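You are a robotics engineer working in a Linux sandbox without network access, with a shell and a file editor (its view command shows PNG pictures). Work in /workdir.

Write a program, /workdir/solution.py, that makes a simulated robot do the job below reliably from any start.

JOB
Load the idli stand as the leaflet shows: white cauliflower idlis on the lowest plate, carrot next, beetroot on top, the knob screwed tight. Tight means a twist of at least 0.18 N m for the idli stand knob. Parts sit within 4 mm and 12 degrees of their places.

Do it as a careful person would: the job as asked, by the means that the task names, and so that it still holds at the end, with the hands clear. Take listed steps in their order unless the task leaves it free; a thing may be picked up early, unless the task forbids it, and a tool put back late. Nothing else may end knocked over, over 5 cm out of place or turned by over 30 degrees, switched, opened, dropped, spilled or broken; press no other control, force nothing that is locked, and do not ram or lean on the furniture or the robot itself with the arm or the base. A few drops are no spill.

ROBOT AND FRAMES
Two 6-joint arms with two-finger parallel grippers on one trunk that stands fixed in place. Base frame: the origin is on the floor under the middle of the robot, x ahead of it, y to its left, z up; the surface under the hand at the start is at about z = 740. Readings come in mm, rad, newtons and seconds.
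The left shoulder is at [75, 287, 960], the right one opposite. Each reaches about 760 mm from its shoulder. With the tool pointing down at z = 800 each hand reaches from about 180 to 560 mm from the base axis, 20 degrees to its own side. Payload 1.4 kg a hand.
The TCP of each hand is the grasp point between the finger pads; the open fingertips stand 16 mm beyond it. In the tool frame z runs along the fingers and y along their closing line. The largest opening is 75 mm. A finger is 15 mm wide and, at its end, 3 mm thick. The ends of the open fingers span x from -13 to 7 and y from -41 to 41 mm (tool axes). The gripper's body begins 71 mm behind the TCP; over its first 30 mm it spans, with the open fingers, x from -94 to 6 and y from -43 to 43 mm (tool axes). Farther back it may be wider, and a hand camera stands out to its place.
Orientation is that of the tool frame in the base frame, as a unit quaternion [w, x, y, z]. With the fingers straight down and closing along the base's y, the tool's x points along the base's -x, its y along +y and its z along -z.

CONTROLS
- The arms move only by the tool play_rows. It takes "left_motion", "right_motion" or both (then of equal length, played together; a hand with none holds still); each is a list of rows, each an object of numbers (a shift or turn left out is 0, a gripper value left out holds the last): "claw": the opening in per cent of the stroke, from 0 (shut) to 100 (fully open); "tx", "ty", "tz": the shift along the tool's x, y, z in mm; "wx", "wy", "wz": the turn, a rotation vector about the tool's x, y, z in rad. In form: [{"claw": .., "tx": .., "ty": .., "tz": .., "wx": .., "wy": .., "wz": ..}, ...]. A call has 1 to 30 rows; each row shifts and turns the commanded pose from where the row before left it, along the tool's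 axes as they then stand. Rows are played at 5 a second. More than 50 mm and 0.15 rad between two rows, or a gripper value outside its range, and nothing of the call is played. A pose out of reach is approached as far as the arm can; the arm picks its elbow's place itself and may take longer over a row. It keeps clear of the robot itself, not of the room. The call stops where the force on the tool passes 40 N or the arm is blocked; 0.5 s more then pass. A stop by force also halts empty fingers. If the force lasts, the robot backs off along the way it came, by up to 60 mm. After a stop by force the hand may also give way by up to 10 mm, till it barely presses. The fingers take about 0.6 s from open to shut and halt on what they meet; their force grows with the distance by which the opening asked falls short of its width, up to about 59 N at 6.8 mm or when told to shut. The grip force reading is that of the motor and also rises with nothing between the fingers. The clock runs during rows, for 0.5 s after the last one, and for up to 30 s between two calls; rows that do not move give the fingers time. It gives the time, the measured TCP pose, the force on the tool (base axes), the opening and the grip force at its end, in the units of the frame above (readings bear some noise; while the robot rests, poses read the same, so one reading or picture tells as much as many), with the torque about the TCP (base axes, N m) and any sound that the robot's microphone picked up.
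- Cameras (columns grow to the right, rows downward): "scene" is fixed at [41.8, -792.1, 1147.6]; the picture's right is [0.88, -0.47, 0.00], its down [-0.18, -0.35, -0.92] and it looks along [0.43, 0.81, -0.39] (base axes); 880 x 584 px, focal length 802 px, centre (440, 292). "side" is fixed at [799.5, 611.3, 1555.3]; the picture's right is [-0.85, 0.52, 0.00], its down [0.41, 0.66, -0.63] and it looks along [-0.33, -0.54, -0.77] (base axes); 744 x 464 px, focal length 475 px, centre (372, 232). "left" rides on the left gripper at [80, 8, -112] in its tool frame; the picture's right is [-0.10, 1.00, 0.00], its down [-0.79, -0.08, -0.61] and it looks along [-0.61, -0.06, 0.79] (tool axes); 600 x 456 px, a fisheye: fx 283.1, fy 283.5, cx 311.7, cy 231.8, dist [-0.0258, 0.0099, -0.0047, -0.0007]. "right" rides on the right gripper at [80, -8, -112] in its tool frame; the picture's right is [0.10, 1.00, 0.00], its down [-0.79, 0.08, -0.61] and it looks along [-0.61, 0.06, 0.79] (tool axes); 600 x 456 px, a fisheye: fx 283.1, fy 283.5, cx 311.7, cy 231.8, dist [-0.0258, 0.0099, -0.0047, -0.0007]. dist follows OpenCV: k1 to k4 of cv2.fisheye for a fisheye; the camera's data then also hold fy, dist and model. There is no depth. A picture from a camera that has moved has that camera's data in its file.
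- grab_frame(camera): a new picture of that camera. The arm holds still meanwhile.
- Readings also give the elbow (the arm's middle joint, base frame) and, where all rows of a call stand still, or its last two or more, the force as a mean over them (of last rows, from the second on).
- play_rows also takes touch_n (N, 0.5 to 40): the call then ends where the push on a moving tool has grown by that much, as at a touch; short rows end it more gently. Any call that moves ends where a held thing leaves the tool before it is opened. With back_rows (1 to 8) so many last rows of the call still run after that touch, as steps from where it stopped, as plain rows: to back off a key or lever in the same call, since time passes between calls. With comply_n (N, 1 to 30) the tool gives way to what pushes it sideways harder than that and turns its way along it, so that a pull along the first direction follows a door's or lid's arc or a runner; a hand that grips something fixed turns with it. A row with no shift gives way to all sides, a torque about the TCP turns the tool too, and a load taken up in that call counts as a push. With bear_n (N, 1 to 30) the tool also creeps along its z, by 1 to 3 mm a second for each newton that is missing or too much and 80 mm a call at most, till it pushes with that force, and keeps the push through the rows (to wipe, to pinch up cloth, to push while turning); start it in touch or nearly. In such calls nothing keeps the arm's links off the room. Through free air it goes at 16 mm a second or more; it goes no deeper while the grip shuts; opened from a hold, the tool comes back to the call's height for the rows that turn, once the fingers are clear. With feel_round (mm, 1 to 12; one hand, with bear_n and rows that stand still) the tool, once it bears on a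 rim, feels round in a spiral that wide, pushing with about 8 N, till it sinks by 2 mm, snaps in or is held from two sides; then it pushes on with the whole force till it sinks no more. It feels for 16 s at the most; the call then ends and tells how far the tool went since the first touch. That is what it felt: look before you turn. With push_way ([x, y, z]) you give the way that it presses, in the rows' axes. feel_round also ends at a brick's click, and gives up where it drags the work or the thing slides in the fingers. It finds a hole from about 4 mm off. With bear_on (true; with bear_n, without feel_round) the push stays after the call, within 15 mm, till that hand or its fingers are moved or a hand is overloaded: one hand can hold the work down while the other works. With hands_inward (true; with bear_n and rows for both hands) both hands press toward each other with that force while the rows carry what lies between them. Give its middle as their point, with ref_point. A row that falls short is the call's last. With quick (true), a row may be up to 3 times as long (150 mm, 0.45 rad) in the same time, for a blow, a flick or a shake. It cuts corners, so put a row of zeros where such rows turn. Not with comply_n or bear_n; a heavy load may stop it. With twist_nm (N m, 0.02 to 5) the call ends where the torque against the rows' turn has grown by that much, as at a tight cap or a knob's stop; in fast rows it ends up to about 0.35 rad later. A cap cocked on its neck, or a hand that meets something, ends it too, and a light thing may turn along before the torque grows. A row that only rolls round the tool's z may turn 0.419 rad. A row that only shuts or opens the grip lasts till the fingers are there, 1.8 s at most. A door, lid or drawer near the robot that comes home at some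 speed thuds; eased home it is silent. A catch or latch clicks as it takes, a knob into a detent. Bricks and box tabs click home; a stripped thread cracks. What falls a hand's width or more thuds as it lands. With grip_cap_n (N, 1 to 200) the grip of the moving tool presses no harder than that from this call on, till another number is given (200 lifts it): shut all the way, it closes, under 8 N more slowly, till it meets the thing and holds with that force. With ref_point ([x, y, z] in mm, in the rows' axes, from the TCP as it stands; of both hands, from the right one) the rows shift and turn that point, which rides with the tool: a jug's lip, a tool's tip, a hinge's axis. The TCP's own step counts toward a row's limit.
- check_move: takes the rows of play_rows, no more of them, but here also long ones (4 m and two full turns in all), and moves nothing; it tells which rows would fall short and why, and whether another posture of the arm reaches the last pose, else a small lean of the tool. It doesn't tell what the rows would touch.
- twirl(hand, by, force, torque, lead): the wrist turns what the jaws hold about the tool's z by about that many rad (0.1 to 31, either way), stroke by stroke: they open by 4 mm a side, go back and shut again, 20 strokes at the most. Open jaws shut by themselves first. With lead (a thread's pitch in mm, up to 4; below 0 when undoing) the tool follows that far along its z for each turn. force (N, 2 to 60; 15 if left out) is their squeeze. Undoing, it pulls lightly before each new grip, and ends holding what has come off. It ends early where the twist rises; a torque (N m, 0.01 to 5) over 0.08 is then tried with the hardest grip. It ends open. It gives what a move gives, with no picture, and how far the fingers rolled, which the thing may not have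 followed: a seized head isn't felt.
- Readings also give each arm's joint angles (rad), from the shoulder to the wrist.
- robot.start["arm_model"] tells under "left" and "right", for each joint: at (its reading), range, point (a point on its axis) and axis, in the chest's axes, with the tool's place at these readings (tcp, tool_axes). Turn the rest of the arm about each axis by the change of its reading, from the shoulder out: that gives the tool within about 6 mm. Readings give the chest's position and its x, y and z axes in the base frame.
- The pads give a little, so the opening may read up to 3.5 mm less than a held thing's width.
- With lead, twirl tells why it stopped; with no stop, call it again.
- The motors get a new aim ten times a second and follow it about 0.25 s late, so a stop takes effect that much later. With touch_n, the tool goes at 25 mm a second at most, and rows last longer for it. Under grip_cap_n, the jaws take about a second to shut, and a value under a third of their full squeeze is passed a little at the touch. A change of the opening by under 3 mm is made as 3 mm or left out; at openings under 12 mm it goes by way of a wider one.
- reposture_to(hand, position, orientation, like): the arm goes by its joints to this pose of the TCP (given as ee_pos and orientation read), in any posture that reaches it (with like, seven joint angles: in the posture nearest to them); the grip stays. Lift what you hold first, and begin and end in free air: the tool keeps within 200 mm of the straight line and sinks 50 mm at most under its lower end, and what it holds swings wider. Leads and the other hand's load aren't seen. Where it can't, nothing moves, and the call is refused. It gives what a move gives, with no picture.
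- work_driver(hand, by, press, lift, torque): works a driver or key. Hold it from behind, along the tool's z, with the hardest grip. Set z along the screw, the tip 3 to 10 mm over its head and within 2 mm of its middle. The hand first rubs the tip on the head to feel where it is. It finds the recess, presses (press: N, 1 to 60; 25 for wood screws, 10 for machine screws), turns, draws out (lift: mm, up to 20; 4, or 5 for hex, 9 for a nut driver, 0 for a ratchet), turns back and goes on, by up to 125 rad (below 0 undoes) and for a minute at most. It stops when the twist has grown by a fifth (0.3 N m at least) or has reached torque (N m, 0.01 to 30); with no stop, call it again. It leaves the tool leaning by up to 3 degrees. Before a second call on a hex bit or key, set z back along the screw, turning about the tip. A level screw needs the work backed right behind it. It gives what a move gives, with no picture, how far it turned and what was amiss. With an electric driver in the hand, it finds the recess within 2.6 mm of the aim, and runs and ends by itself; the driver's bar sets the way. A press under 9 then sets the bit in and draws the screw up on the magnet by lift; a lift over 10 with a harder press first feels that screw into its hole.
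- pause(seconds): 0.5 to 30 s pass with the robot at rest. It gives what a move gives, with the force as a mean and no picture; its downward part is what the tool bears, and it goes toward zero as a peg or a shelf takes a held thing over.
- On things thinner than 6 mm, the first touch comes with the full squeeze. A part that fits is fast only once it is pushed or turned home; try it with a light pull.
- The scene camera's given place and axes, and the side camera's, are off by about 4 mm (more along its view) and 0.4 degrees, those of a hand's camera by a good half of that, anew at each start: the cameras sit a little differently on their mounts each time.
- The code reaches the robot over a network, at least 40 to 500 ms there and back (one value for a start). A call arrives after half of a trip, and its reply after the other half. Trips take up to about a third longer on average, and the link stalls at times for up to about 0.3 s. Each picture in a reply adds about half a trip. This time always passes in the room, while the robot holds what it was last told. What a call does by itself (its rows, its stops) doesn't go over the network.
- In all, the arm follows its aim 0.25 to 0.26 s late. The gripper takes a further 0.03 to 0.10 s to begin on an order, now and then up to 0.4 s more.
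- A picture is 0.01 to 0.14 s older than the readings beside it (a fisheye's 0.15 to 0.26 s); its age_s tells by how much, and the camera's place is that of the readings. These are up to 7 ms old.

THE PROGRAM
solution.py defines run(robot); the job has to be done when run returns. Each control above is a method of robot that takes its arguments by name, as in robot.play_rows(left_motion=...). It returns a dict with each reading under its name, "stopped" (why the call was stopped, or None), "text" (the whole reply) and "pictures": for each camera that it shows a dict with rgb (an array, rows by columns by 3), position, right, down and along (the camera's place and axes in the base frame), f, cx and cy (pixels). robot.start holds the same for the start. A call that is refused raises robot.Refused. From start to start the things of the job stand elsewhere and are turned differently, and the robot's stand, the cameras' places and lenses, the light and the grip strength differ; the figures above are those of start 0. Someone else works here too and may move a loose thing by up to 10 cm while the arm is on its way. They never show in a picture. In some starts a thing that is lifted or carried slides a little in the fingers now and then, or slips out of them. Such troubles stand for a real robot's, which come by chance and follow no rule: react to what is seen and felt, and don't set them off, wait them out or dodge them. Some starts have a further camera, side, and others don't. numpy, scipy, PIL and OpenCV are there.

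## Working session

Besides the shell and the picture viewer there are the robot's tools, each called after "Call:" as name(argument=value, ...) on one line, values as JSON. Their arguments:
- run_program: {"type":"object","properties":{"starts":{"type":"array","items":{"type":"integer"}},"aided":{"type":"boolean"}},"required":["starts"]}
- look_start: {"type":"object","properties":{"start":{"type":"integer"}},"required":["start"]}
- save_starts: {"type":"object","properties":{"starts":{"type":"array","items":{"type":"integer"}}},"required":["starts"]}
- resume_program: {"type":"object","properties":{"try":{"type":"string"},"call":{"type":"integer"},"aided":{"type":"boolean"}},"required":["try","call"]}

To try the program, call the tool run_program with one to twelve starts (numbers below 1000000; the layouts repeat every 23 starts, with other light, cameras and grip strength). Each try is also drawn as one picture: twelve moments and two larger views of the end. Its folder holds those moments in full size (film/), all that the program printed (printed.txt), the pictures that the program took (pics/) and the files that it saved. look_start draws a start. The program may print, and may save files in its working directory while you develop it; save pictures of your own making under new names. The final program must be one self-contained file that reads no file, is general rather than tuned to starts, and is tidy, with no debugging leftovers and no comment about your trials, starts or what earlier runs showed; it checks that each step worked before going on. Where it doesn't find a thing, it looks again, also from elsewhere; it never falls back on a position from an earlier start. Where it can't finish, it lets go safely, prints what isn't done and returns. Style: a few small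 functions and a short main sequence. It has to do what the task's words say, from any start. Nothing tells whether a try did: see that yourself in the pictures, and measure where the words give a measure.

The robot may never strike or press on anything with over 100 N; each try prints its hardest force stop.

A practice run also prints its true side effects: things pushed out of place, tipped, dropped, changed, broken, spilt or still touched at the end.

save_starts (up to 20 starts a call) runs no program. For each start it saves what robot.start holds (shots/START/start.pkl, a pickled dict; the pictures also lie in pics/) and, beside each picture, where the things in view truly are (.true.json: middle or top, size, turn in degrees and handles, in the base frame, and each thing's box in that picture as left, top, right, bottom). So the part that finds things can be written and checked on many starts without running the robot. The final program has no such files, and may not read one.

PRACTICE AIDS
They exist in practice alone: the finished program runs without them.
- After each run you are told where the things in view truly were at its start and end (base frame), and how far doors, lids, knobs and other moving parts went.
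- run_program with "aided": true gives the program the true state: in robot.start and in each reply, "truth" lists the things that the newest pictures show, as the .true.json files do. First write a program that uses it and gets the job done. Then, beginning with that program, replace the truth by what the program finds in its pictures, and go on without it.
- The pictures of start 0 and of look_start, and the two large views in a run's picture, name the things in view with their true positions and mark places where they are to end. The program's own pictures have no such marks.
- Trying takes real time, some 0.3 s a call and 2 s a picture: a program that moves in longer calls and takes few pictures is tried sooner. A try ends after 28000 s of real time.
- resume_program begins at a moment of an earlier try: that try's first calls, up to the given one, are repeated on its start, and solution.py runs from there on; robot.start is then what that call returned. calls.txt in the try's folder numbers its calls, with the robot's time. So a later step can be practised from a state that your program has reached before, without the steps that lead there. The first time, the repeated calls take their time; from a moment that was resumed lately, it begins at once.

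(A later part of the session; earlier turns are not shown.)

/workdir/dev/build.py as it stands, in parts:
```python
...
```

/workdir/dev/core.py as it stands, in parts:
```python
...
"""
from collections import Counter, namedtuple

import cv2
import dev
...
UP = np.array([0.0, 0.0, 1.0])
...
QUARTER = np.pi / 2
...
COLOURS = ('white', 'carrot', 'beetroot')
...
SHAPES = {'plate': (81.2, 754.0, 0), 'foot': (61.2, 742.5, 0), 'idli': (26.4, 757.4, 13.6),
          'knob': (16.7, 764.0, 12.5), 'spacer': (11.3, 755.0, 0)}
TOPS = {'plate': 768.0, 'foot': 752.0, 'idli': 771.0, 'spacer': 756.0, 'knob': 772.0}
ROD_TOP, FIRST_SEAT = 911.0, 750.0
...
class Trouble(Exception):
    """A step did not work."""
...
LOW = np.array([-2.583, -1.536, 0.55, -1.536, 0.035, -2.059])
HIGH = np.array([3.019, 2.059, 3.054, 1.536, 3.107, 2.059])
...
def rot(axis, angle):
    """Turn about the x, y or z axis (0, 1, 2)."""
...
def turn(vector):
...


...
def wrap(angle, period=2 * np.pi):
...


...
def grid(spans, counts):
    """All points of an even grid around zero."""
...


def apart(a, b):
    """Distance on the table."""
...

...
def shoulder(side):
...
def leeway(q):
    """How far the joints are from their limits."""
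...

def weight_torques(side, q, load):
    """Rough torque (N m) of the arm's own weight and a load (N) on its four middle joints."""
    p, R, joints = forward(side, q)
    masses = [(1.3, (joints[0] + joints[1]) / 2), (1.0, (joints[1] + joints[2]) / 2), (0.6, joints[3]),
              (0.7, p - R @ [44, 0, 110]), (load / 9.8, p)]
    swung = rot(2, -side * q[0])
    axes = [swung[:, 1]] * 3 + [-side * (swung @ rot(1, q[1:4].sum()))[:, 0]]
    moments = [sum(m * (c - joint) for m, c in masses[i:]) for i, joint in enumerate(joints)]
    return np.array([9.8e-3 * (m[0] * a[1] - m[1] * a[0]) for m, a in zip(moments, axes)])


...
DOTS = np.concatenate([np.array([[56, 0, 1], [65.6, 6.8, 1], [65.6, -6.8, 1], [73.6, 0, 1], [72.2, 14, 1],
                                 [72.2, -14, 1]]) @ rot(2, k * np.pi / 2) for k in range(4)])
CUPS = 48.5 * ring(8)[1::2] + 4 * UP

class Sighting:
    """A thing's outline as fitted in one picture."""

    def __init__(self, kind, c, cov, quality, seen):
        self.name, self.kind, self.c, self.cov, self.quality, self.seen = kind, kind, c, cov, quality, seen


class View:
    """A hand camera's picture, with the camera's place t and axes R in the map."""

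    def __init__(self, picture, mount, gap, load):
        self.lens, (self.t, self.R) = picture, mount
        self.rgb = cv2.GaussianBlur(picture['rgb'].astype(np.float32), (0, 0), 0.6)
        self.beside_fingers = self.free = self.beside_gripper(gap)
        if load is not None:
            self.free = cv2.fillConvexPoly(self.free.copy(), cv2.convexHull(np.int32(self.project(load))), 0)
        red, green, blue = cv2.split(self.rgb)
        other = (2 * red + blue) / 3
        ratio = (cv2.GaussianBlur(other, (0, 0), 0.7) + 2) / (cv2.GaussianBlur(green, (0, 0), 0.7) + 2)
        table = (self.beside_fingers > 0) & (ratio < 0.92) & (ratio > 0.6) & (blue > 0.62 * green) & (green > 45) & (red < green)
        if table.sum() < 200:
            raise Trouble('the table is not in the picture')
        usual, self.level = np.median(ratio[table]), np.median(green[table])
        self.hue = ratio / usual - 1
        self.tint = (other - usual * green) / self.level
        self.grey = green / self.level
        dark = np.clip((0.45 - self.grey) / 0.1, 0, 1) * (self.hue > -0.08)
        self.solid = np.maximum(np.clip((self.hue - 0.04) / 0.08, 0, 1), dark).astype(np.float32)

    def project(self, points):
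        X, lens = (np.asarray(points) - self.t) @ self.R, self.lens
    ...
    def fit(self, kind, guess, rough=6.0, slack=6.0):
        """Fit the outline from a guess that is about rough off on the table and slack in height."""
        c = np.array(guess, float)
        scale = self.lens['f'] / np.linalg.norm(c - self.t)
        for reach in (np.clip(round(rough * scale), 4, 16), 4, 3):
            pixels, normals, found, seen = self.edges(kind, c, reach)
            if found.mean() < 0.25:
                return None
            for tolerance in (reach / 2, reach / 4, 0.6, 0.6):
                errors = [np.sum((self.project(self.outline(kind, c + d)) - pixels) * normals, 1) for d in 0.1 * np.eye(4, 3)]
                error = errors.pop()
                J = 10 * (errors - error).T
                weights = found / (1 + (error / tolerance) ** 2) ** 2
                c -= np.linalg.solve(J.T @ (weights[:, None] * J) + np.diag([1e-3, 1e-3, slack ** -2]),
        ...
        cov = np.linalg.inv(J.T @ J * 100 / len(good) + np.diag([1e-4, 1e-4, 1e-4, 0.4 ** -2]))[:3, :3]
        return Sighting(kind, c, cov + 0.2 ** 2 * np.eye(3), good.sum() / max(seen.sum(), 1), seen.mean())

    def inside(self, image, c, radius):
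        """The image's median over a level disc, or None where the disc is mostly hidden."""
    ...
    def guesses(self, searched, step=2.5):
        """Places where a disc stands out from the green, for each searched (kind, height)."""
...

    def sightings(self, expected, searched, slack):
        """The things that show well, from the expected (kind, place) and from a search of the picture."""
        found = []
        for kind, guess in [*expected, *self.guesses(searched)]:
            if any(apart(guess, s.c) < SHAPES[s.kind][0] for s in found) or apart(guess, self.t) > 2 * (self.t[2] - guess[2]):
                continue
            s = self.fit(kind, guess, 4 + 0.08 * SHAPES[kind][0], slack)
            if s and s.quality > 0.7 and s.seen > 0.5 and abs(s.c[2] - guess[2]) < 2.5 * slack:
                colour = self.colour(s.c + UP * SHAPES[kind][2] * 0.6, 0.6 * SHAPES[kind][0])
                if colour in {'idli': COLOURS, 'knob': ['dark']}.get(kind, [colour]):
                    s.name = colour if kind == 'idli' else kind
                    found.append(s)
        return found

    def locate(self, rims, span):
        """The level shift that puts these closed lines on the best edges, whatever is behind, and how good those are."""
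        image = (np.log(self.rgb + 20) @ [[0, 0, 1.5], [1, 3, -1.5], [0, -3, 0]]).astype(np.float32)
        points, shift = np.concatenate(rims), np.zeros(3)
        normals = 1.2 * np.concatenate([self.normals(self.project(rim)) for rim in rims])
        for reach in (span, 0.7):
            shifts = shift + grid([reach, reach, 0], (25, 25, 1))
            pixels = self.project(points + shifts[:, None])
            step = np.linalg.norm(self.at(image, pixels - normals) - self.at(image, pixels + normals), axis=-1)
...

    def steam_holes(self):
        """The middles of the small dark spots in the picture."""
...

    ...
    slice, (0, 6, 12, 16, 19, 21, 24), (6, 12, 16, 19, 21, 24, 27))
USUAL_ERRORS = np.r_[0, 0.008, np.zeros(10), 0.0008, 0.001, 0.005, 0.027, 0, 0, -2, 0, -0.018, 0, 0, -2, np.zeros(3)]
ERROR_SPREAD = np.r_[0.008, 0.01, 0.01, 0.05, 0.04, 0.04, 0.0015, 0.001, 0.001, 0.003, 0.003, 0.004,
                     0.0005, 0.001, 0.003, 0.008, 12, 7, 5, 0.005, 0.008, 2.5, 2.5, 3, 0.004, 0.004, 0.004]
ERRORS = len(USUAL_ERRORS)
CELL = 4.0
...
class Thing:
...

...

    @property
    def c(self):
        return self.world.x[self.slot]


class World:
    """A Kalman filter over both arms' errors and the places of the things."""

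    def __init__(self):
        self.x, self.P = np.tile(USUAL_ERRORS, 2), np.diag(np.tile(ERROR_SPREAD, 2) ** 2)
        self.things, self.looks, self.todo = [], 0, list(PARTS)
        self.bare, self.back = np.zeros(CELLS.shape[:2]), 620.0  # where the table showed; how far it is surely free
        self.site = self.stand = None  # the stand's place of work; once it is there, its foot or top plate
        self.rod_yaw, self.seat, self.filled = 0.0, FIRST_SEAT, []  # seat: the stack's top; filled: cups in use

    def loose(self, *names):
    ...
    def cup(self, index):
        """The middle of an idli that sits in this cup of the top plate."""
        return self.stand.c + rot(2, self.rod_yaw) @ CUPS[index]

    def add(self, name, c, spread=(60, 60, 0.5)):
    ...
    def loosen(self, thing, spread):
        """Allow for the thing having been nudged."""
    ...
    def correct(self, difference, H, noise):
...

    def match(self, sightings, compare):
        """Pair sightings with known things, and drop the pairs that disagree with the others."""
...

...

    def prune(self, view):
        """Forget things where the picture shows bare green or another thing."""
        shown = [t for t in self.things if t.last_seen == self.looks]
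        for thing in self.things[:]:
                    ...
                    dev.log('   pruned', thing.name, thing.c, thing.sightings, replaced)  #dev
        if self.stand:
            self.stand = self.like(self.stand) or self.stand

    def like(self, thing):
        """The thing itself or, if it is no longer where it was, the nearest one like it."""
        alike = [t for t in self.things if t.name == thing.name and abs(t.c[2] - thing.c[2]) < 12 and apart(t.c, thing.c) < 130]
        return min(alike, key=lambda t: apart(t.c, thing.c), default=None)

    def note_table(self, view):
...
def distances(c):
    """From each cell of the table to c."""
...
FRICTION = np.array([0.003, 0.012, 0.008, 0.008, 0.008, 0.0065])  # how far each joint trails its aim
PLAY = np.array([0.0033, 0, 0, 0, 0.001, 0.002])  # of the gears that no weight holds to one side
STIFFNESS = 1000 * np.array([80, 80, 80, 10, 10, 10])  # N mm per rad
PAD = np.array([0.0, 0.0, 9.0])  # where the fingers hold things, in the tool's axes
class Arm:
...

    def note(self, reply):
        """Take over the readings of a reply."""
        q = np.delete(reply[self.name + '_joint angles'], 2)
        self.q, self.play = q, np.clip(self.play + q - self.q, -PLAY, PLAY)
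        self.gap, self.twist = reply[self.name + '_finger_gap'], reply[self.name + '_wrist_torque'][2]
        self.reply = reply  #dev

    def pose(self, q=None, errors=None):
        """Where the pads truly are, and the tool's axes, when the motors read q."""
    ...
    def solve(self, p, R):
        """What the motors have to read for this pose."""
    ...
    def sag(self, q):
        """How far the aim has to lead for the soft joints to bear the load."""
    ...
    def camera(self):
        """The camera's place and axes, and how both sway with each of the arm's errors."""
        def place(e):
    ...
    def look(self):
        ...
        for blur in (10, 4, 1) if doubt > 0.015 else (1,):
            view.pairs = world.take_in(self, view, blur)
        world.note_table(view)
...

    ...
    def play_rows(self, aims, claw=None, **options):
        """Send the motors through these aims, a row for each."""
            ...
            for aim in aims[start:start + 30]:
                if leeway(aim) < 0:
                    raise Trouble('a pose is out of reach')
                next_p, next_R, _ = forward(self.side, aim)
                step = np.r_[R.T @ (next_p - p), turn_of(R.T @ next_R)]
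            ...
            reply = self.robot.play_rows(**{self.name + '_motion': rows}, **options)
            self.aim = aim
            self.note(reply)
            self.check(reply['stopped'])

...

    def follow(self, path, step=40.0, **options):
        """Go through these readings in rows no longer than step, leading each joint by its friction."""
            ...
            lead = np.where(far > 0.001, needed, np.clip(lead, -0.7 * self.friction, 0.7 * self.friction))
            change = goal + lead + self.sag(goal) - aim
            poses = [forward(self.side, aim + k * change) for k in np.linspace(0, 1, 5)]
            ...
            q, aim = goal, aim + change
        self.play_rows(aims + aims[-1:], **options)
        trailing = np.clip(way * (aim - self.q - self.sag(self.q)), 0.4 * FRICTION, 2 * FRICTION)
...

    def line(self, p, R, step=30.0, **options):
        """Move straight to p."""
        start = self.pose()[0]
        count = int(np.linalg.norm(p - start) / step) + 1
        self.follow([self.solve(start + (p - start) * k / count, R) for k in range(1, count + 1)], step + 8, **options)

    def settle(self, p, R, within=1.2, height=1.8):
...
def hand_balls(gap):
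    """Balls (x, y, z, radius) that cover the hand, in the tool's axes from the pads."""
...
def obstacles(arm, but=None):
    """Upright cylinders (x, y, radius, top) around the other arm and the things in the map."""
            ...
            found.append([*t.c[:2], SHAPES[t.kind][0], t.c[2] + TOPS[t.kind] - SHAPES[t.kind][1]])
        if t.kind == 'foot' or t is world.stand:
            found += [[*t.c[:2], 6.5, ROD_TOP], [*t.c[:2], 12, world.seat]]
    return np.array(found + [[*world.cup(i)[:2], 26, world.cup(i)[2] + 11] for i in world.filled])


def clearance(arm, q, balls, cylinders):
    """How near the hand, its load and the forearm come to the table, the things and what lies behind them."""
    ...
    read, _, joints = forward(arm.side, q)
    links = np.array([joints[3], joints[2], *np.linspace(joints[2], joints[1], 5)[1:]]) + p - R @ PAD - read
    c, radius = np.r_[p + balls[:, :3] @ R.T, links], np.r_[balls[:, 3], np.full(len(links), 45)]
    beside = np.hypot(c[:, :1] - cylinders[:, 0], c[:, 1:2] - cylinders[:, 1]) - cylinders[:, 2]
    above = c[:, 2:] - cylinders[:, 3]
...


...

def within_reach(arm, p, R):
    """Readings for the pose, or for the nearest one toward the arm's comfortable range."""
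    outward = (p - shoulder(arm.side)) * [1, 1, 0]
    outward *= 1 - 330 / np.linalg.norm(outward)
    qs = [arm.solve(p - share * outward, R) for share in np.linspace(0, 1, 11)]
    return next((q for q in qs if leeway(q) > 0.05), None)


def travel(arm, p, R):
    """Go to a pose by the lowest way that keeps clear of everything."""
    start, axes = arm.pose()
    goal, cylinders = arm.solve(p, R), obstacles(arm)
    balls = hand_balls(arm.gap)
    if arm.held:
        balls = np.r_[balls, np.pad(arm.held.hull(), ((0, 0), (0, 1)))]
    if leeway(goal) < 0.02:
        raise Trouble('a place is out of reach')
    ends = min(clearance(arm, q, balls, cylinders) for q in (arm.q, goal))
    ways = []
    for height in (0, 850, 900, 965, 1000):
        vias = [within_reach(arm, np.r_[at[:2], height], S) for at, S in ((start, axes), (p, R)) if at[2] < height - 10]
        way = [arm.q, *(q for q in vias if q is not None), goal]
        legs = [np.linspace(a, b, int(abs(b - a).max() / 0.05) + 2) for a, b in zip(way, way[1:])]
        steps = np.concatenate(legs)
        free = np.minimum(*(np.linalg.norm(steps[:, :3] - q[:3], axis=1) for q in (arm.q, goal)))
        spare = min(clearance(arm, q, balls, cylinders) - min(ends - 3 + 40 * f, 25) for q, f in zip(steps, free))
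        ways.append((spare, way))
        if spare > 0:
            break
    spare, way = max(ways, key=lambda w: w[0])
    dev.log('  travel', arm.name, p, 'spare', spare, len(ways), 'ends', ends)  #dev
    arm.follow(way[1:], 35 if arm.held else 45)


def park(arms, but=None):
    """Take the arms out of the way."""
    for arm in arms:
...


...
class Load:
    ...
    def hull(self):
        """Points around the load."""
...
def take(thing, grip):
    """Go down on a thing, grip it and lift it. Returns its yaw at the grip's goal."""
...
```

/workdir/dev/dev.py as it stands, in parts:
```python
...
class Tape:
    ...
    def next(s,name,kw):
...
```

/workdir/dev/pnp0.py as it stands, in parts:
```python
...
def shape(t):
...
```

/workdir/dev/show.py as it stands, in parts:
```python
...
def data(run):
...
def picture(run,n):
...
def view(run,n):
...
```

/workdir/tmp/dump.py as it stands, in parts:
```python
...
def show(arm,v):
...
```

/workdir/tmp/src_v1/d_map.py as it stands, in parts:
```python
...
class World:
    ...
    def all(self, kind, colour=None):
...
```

View /workdir/tmp/a.png

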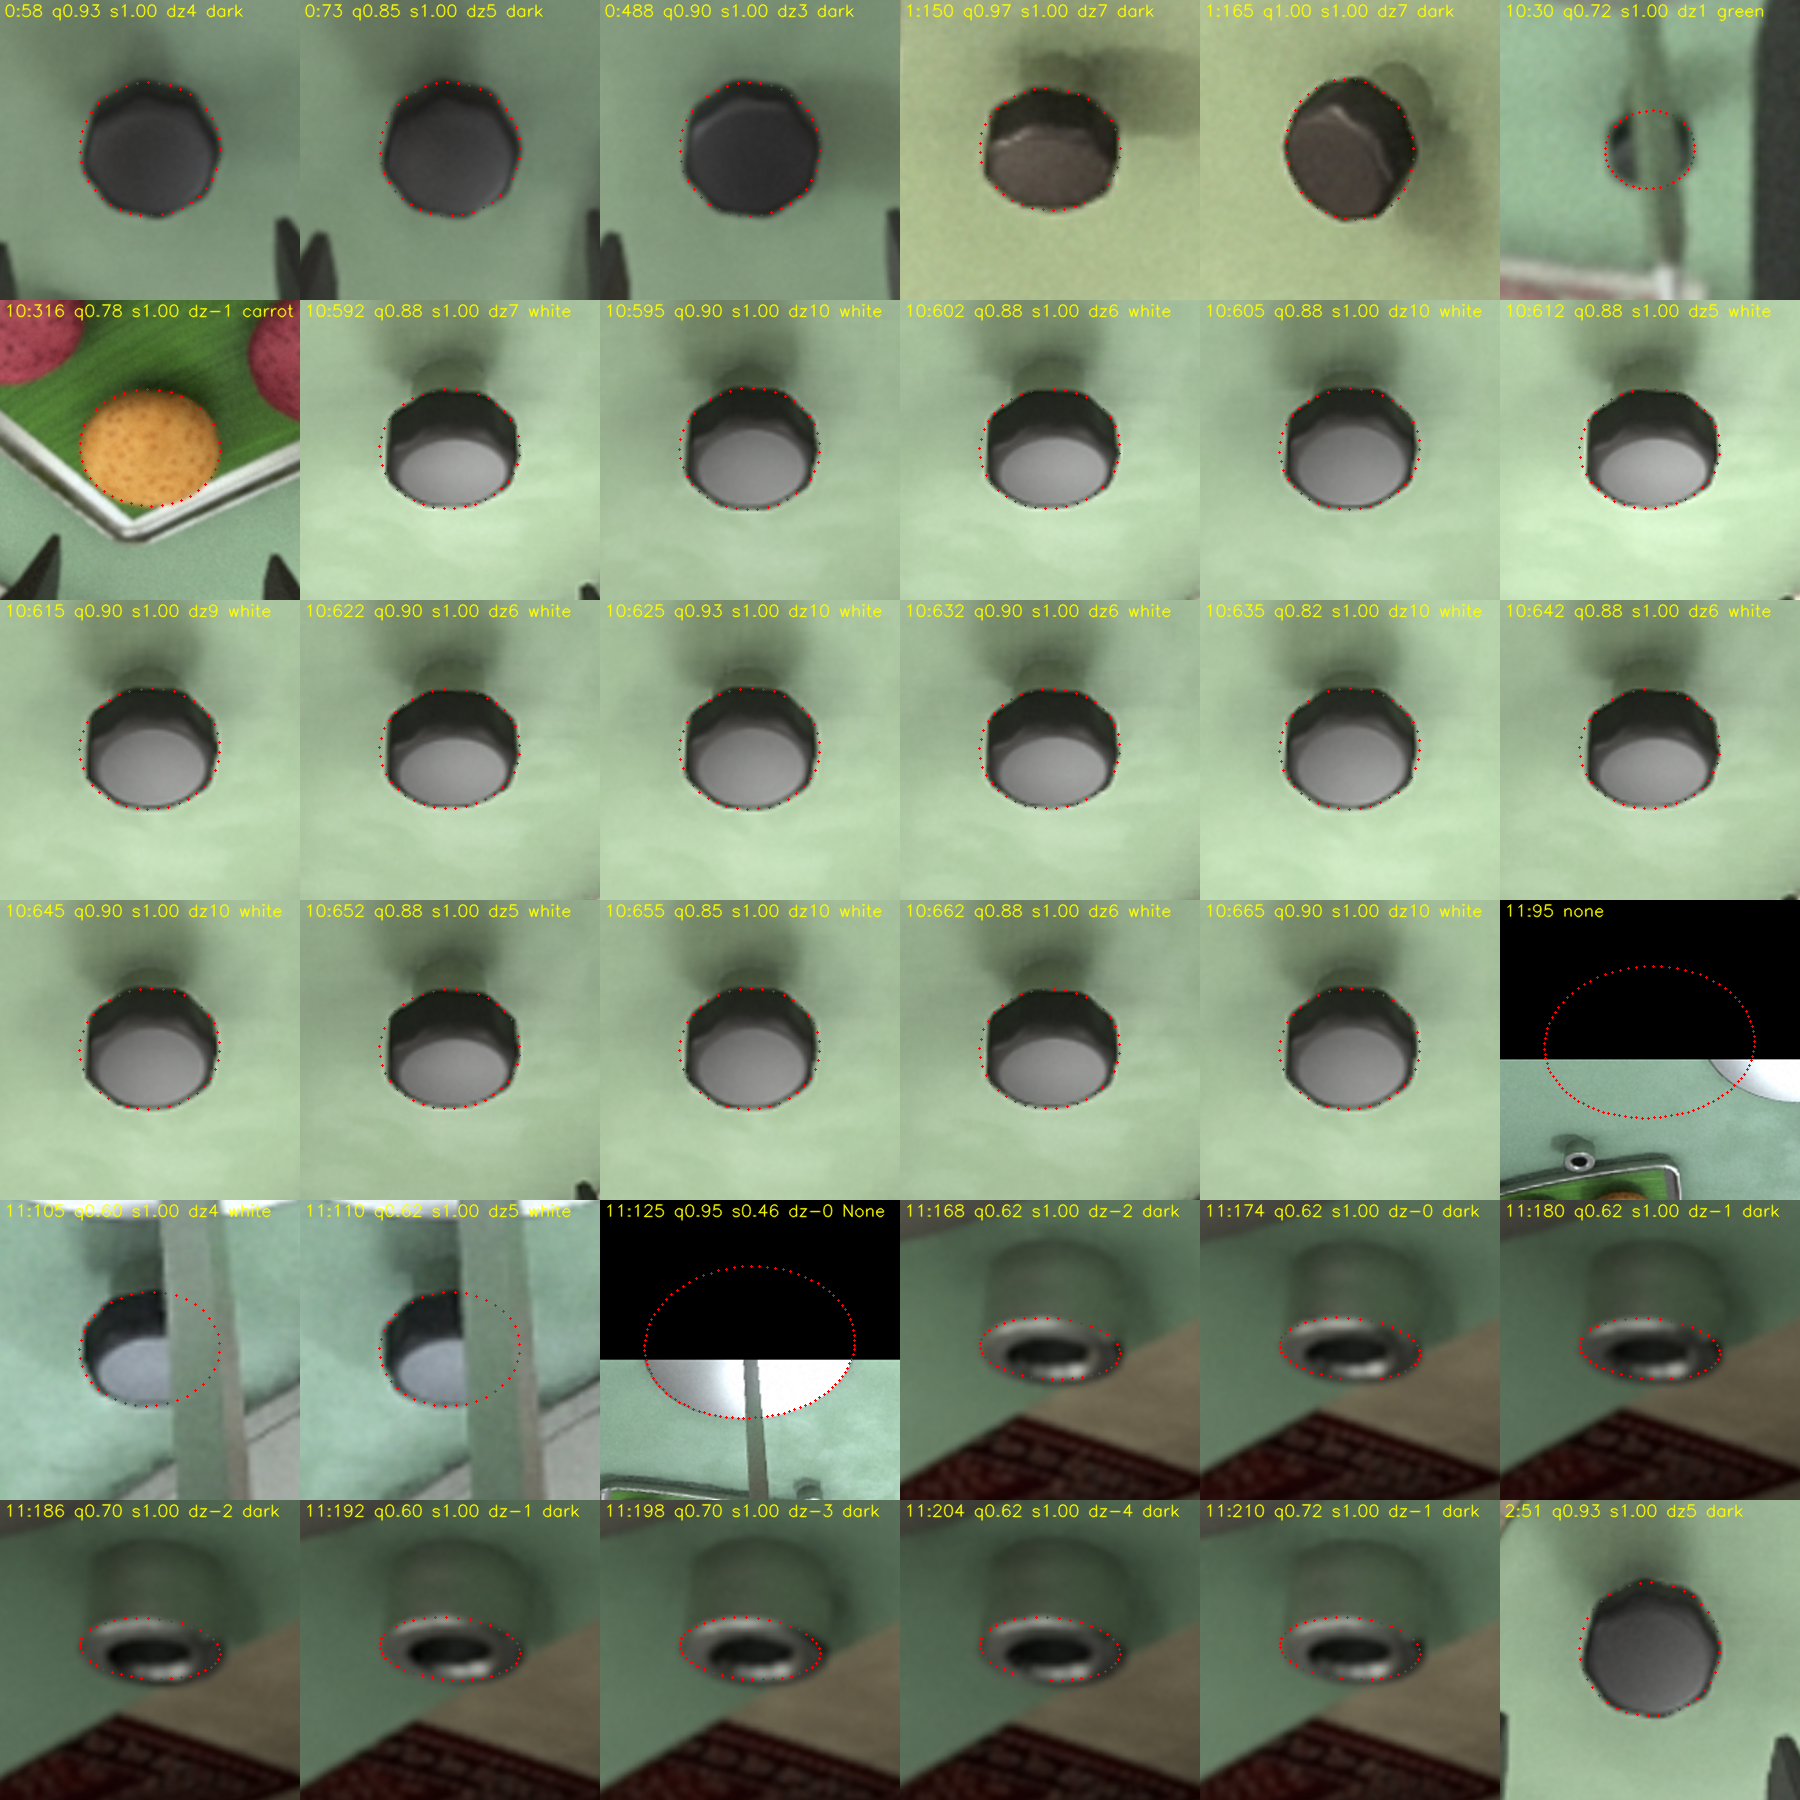

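```bash
cd /workdir && cp -r src tmp/src_v2 && python3 - <<'E'
import re
def sub(path,a,b,count=1):
    s=open(path).read(); assert a in s,(path,a); open(path,'w').write(s.replace(a,b,count))
def cut(path,start,end,new):
    s=open(path).read(); i=s.index(start); j=s.index(end,i) if end else len(s); open(path,'w').write(s[:i]+new+s[j:])
A,B,C,D,E,F,G,H=['src/'+n+'.py' for n in 'a_head b_kin c_view d_map e_arm f_plan g_hold h_job'.split()]
sub(A,"'knob': (16.7, 764.0, 12.5)","'knob': (17.2, 764.0, 12.5)")
sub(B,'''def weight_torques(''','''def limited(q):
    """The nearest angles that the joints can take."""
    return np.clip(q, LOW + 0.02, HIGH - 0.02)


def weight_torques(''')
# ---- pictures
cut(C,'class Sighting:','class View:','''class Sighting:
    """A thing as fitted in one picture: quality is the share of its outline that fits, seen the share in view."""

    def __init__(self, kind, c, cov, quality=1.0, seen=1.0, axes=None):
        self.name, self.kind, self.c, self.cov = kind, kind, c, cov + 0.2 ** 2 * np.eye(3)
        self.quality, self.seen, self.axes = quality, seen, axes


''')
sub(C,'''        if table.sum() < 200:
            raise Trouble('the table is not in the picture')
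        usual, self.level = np.median(ratio[table]), np.median(green[table])
''','''        usual, self.level = (np.median(ratio[table]), np.median(green[table])) if table.sum() > 200 else (0.8, 150)
''')
sub(C,"return Sighting(kind, c, cov + 0.2 ** 2 * np.eye(3), good.sum()","return Sighting(kind, c, cov, good.sum()")
sub(C,"""        self.solid = np.maximum(np.clip((self.hue - 0.04) / 0.08, 0, 1), dark).astype(np.float32)
""","""        self.solid = np.maximum(np.clip((self.hue - 0.04) / 0.08, 0, 1), dark).astype(np.float32)
        self.spots = cKDTree(np.r_[self.dark_spots(), [[-99, -99]]])
""")
cut(C,'    def sightings(self','    def locate(','''    def sightings(self, expected, searched, slack):
        """The things that show well, from the expected (kind, place) and from a search of the picture."""
        found = []
        for i, (kind, guess) in enumerate([*expected, *self.guesses(searched)]):
            radius, _, half = SHAPES[kind]
            if any(apart(guess, s.c) < SHAPES[s.kind][0] for s in found) or apart(guess, self.t) > 2.2 * (self.t[2] - guess[2]):
                continue
            s = self.fit(kind, guess, 4 + 0.08 * radius, slack)
            if s and (s.quality < 0.7 or s.seen < 0.5):
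                s = s if i < len(expected) and s.quality > 0.55 and s.seen > 0.3 and apart(s.c, guess) < 6 else None
            if kind == 'plate':
                s = self.level_plate(s.c if s else guess, 1.5 if s else 7.5) or s
            if s and abs(s.c[2] - guess[2]) < 2.5 * slack:
                colour = self.colour(s.c + 0.6 * half * UP, 0.6 * radius)
                if colour in {'idli': COLOURS, 'knob': ('dark', 'white')}.get(kind, [colour]):
                    s.name = colour if kind == 'idli' else kind
                    found.append(s)
        self.raw = found  #dev
        for s in found: s.t, s.R = self.t, self.R  #dev
        return found

''')
cut(C,'    def steam_holes(',None,'''    def dark_spots(self):
        """The middles of the small dark spots in the picture."""
        around = cv2.morphologyEx(self.grey, cv2.MORPH_CLOSE, cv2.getStructuringElement(cv2.MORPH_ELLIPSE, (13, 13)))
        depth = cv2.GaussianBlur(1 - self.grey / (around + 0.05), (0, 0), 1.2) * self.beside_fingers
        labels, _ = ndimage.label((depth > 0.17) & (depth > 0.6 * cv2.dilate(depth, np.ones((7, 7), np.uint8))))
        small = [i + 1 for i, box in enumerate(ndimage.find_objects(labels)) if max(labels[box].shape) < 13]
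        return np.reshape(ndimage.center_of_mass(depth, labels, small), (-1, 2))[:, ::-1]

    def plate(self, c, axes, guesses, spread):
        """A sighting of a plate by its steam holes, or None.

        The guesses are shifts and turns from c and axes; spread tells how large these usually are."""
        def holes(x):
            turns = Rotation.from_rotvec(x[..., 3:]).as_matrix() @ axes
            return self.project(c + x[..., None, :3] + DOTS @ turns.swapaxes(-1, -2))
        x = guesses[np.minimum(self.spots.query(holes(guesses), distance_upper_bound=6)[0], 6).sum(1).argmin()]
        for tolerance in (3, 3, 2, 2, 1.5, 1, 1):
            pixels = holes(x + np.r_[np.diag(spread) / 100, [np.zeros(6)]])
            errors, nearest = self.spots.query(pixels[-1])
            weights = np.repeat(1 / (1 + (errors / tolerance) ** 2) ** 2, 2)
            J = 100 * (pixels[:-1] - pixels[-1]).reshape(6, -1)
            cov = np.linalg.inv(J * weights @ J.T + 0.2 * np.eye(6))
            x = x + spread * (cov @ (J @ (weights * (self.spots.data[nearest] - pixels[-1]).ravel()) - 0.2 * x / spread))
        if (errors < 1.2).sum() >= 10:
            return Sighting('plate', c + x[:3], (cov * np.outer(spread, spread))[:3, :3], axes=turn(x[3:]) @ axes)
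        return None

    def level_plate(self, c, span):
        """A sighting of a level plate within span of c, however it is turned; None where its holes do not show."""
        if np.linalg.norm(c - self.t) > 320 or self.inside(self.grey, c, 60) is None:
            return None
        count = round(span / 1.5) + 1
        return self.plate(c, np.eye(3), grid([span, span, 0, 0, 0, QUARTER / 2], (count, count, 1, 1, 1, 41)),
                          np.array([6, 6, 6, 0.01, 0.01, 1]))


''')
# ---- map
sub(D,"ERROR_SPREAD = np.r_[0.008, 0.01, 0.01, 0.05, 0.04, 0.04, 0.0015, 0.001, 0.001, 0.003, 0.003, 0.004,\n                     0.0005, 0.001, 0.003, 0.008, 12, 7, 5,","ERROR_SPREAD = np.r_[0.008, 0.01, 0.01, 0.055, 0.04, 0.055, 0.002, 0.0015, 0.0015, 0.004, 0.004, 0.005,\n                     0.0006, 0.0012, 0.004, 0.01, 14, 7, 5,")
sub(D,"0.005, 0.008, 2.5, 2.5, 3, 0.004, 0.004, 0.004]","0.005, 0.008, 2.5, 2.5, 3, 0.004, 0.004, 0.002]")
sub(D,"0.0008, 0.001, 0.005, 0.027, 0, 0, -2,","0.0008, 0.0005, 0.008, 0.012, 0, 0, -3,")
cut(D,'    def match(self','    def prune(','''    def pair_up(self, sightings, reach):
        """Pair sightings with known things within reach, by the shift on which most of them agree."""
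        near = [(t, s) for s in sightings for t in self.things if t.name == s.name and np.linalg.norm(t.c - s.c) < reach]
        offsets = np.reshape([(s.c - t.c)[:2] for t, s in near], (-1, 2))
        gaps = np.linalg.norm(offsets - np.r_[[[0, 0]], offsets][:, None], axis=2)
        gaps = gaps[np.argmax((gaps < 18).sum(1) + 2 * (np.arange(len(gaps)) == 0))]
        pairs = {}
        for i in gaps.argsort():
            thing, s = near[i]
            if gaps[i] < 40 and thing not in pairs and s not in pairs.values():
                pairs[thing] = s
        return list(pairs.items())

    def agreeing(self, pairs, compare):
        """The pairs without those that disagree with the others or with what is known."""
        pairs = list(pairs)
        while pairs:
            difference, H, noise = compare(pairs)
            W = np.linalg.inv(H @ self.P @ H.T + noise)
            pulls = (W @ difference).reshape(-1, 3)
            misfits = [p @ np.linalg.solve(W[3 * i:3 * i + 3, 3 * i:3 * i + 3], p) for i, p in enumerate(pulls)]
            if max(misfits) < 25:
                break
            pairs.pop(np.argmax(misfits))
        return pairs

    def find(self, arm, view, sway):
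        """The sightings in a picture, and the (kind, height) that it was searched for."""
        lift = sway[2] + np.cross(sway[3:].T, 150 * view.R[:, 2])[:, 2]
        slack = 4 + 2 * np.sqrt(lift @ self.P[np.ix_(arm.slot, arm.slot)] @ lift)
        searched = [(kind, shape[1]) for kind, shape in SHAPES.items()]
        if self.stand and self.stand.kind == 'plate':
            searched.insert(0, ('plate', self.stand.c[2]))
        expected = sorted(((t.kind, t.c) for t in self.things), key=lambda e: (-SHAPES[e[0]][0], -e[1][2]))
        return [s for s in view.sightings(expected, searched, slack) if distances(s.c).min() < CELL], searched

    def take_in(self, arm, view, blur):
        """Correct the map by a picture; with a blur above 1 only roughly."""
        view.t, view.R, sway = arm.camera()
        sightings, searched = self.find(arm, view, sway)
        compare = partial(self.compare, arm=arm, view=view, sway=sway, blur=blur)
        pairs = self.pair_up(sightings, 35 if blur == 1 else 110)
        if 2 * len(self.agreeing(pairs, compare)) < sum(apart(t.c, s.c) < 15 for t, s in pairs):
            self.P[arm.slot, arm.slot] += (0.2 * ERROR_SPREAD) ** 2  # it is the arm that is off, not the things
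            dev.log('   doubt arm', [s.c - t.c for t, s in pairs])  #dev
        unmoved, owners = dict(self.agreeing(pairs, compare)), {s: t for t, s in pairs}
        for s in sightings:
            if s.quality > 0.8 and s.seen > 0.6 and owners.get(s) not in unmoved:
                if s in owners:
                    self.loosen(owners[s], 30)
                    dev.log('   nudged', s.name, s.c - owners[s].c)  #dev
                else:
                    height = min((z for kind, z in searched if kind == s.kind), key=lambda z: abs(z - s.c[2]))
                    pairs.append((self.add(s.name, [*s.c[:2], height]), s))
        pairs = self.agreeing(pairs, compare)
        if pairs:
            self.correct(*compare(pairs))
        for thing, s in pairs:
            thing.note(s, blur == 1)
            if thing.sightings > 2:
                self.back = max(self.back, thing.c[0] + SHAPES[thing.kind][0] + 25)
        view.t, view.R, _ = arm.camera()
        self.prune(view)
        view.pairs = pairs  #dev

''')
sub(D,'''    @property
    def c(self):
        return self.world.x[self.slot]
''','''    @property
    def c(self):
        return self.world.x[self.slot]

    @property
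    def in_view(self):
        """Whether the newest picture shows it."""
        return self.last_seen == self.world.looks

    def note(self, sighting, counts):
        self.sightings, self.last_seen = self.sightings + counts, self.world.looks
        if sighting.axes is not None:
            yaw = np.arctan2(sighting.axes[1, 0], sighting.axes[0, 0])
            self.yaw = yaw if self.yaw is None else self.yaw + wrap(yaw - self.yaw, QUARTER)
''')
sub(D,"shown = [t for t in self.things if t.last_seen == self.looks]","shown = [t for t in self.things if t.in_view]")
sub(D,'''        if self.stand:
            self.stand = self.like(self.stand) or self.stand

    def like(self, thing):
        """The thing itself or, if it is no longer where it was, the nearest one like it."""
        alike = [t for t in self.things if t.name == thing.name and abs(t.c[2] - thing.c[2]) < 12 and apart(t.c, thing.c) < 130]
        return min(alike, key=lambda t: apart(t.c, thing.c), default=None)
''','''        if self.stand and self.stand not in self.things:
            self.follow_stand()

    def follow_stand(self):
        """If the stand shows elsewhere, take that for its place."""
        for thing in self.things:
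            if thing.name == self.stand.name and abs(thing.c[2] - self.stand.c[2]) < 12:
                thing.yaw = self.stand.yaw if thing.yaw is None else thing.yaw
                self.stand = thing
''')
sub(D,"        self.rod_yaw, self.seat, self.filled = 0.0, FIRST_SEAT, []  # seat: the stack's top; filled: cups in use\n","        self.seat, self.filled = FIRST_SEAT, []  # the top of the stack on the rod; the top plate's cups in use\n")
sub(D,"rot(2, self.rod_yaw) @ CUPS[index]","rot(2, self.stand.yaw) @ CUPS[index]")
sub(A,"from collections import Counter, namedtuple\n","from collections import Counter, namedtuple\nfrom functools import partial\n")
# ---- arm
sub(E,"PLAY = np.array([0.0033, 0, 0, 0, 0.001, 0.002])","PLAY = np.array([0.0027, 0, 0, 0, 0.001, 0.0012])")
sub(E,'''        q = np.delete(reply[self.name + '_joint angles'], 2)
        self.q, self.play = q, np.clip(self.play + q - self.q, -PLAY, PLAY)
''','''        self.pass_through(np.delete(reply[self.name + '_joint angles'], 2))
''')
sub(E,'''    def note(self, reply):''','''    def pass_through(self, q):
        self.q, self.play = q, np.clip(self.play + q - self.q, -PLAY, PLAY)

    def note(self, reply):''')
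sub(E,"            view.pairs = world.take_in(self, view, blur)","            world.take_in(self, view, blur)")
sub(E,'''                if leeway(aim) < 0:
                    raise Trouble('a pose is out of reach')
''','')
sub(E,'''            self.aim = aim
            self.note(reply)
''','''            if len(rows) > 6 and not reply['stopped']:
                for passed in aims[start:start + len(rows) - 3]:
                    self.pass_through(passed + np.clip(self.q - passed, -FRICTION, FRICTION))
            self.aim = aim
            self.note(reply)
''')
sub(E,"change = goal + lead + self.sag(goal) - aim","change = np.clip(goal + lead + self.sag(goal), LOW, HIGH) - aim")
sub(E,'''        count = int(np.linalg.norm(p - start) / step) + 1
        self.follow([self.solve(start + (p - start) * k / count, R) for k in range(1, count + 1)], step + 8, **options)
''','''        path = [self.solve(point, R) for point in np.linspace(start, p, int(np.linalg.norm(p - start) / step) + 2)[1:]]
        if min(map(leeway, path)) < -0.02:
            raise Trouble('a pose is out of reach')
        self.follow(path, step + 8)
''')
sub(E,"def line(self, p, R, step=30.0, **options):","def line(self, p, R, step=30.0):")
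sub(E,"def follow(self, path, step=40.0, **options):","def follow(self, path, step=40.0):")
sub(E,"self.play_rows(aims + aims[-1:], **options)","self.play_rows(aims + aims[-1:])")
# ---- planning
sub(F,'''    links = np.array([joints[3], joints[2], *np.linspace(joints[2], joints[1], 5)[1:]]) + p - R @ PAD - read
    c, radius = np.r_[p + balls[:, :3] @ R.T, links], np.r_[balls[:, 3], np.full(len(links), 45)]
''','''    outward = rot(2, -arm.side * q[0]) @ rot(1, q[1:4].sum()) @ [-1, 0, 0]  # where the wrist's motor stands out
    links = np.r_[joints[3] + np.outer([0, 40, 72], outward), np.linspace(joints[2], joints[1], 5)] + p - R @ PAD - read
    c, radius = np.r_[p + balls[:, :3] @ R.T, links], np.r_[balls[:, 3], np.full(len(links), 44)]
''')
sub(F,'''        if t.kind == 'foot' or t is world.stand:
            found += [[*t.c[:2], 6.5, ROD_TOP], [*t.c[:2], 12, world.seat]]
    return np.array(found + [[*world.cup(i)[:2], 26, world.cup(i)[2] + 11] for i in world.filled])
''','''        if t.kind == 'foot' or t is world.stand:
            found += [[*t.c[:2], 6.5, ROD_TOP], [*t.c[:2], 17 if world.seat > ROD_TOP else 12, world.seat]]
    return np.array(found + [[*world.cup(i)[:2], 27, world.cup(i)[2] + 11] for i in world.filled])
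''')
cut(F,'def within_reach(','def park(','''def within_reach(arm, p, R):
    """Readings for the pose, or for the nearest one toward the arm's comfortable range."""
    outward = (p - shoulder(arm.side)) * [1, 1, 0]
    outward *= 1 - 330 / np.linalg.norm(outward)
    qs = [arm.solve(p - share * outward, R) for share in np.linspace(0, 1, 11)]
    return limited(next((q for q in qs if leeway(q) > -0.15 and q[2] > LOW[2]), qs[-1]))


def climb(arm, p, R, height):
    """Readings from p straight up to the height, as well as the arm can."""
    heights = np.linspace(p[2], height, int((height - p[2]) / 45) + 2)[1:] if height > p[2] + 8 else []
    return [within_reach(arm, np.r_[p[:2], z], R) for z in heights]


def travel(arm, p, R):
    """Go to a pose by the lowest way that keeps clear of everything."""
    goal, cylinders, balls = arm.solve(p, R), obstacles(arm), hand_balls(arm.gap)
    if leeway(goal) < 0:
        raise Trouble('a place is out of reach')
    if arm.held:
        balls = np.r_[balls, np.pad(arm.held.hull(), ((0, 0), (0, 1)))]
    ends = [(arm.pose(q)[0], clearance(arm, q, balls, cylinders) - 3) for q in (arm.q, goal)]

    def is_clear(q, margin):
        needed = min(clear + 0.1 * np.linalg.norm(arm.pose(q)[0] - end) for end, clear in ends)
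        return clearance(arm, q, balls, cylinders) > min(needed, margin)
    for margin, height in product((25, 8), (0, 850, 900, 965, 1000, 1050)):
        way = [arm.q, *climb(arm, *arm.pose(), height), *climb(arm, p, R, height)[::-1], goal]
        steps = np.concatenate([np.linspace(a, b, int(abs(b - a).max() / 0.04) + 2)[1:] for a, b in zip(way, way[1:])])
        if all(is_clear(q, margin) for q in steps):
            dev.log('  travel', arm.name, p, 'margin', margin, 'height', height, 'ends', [e[1] for e in ends])  #dev
            return arm.follow(way[1:], 35 if arm.held else 45)
    raise Trouble('there is no clear way for the hand')


''')
sub(A,"from functools import partial\n","from functools import partial\nfrom itertools import product\n")
E
python3 dev/build.py && python3 tmp/t_hov.py knob
```

```text
knob 86 median [0.95, 1.0, -0.13, 0.2, 1.01] 5% [0.8, 1.0, -3.15, -1.08, -2.14] 95% [1.0, 1.0, 0.83, 3.35, 5.97]
41
```

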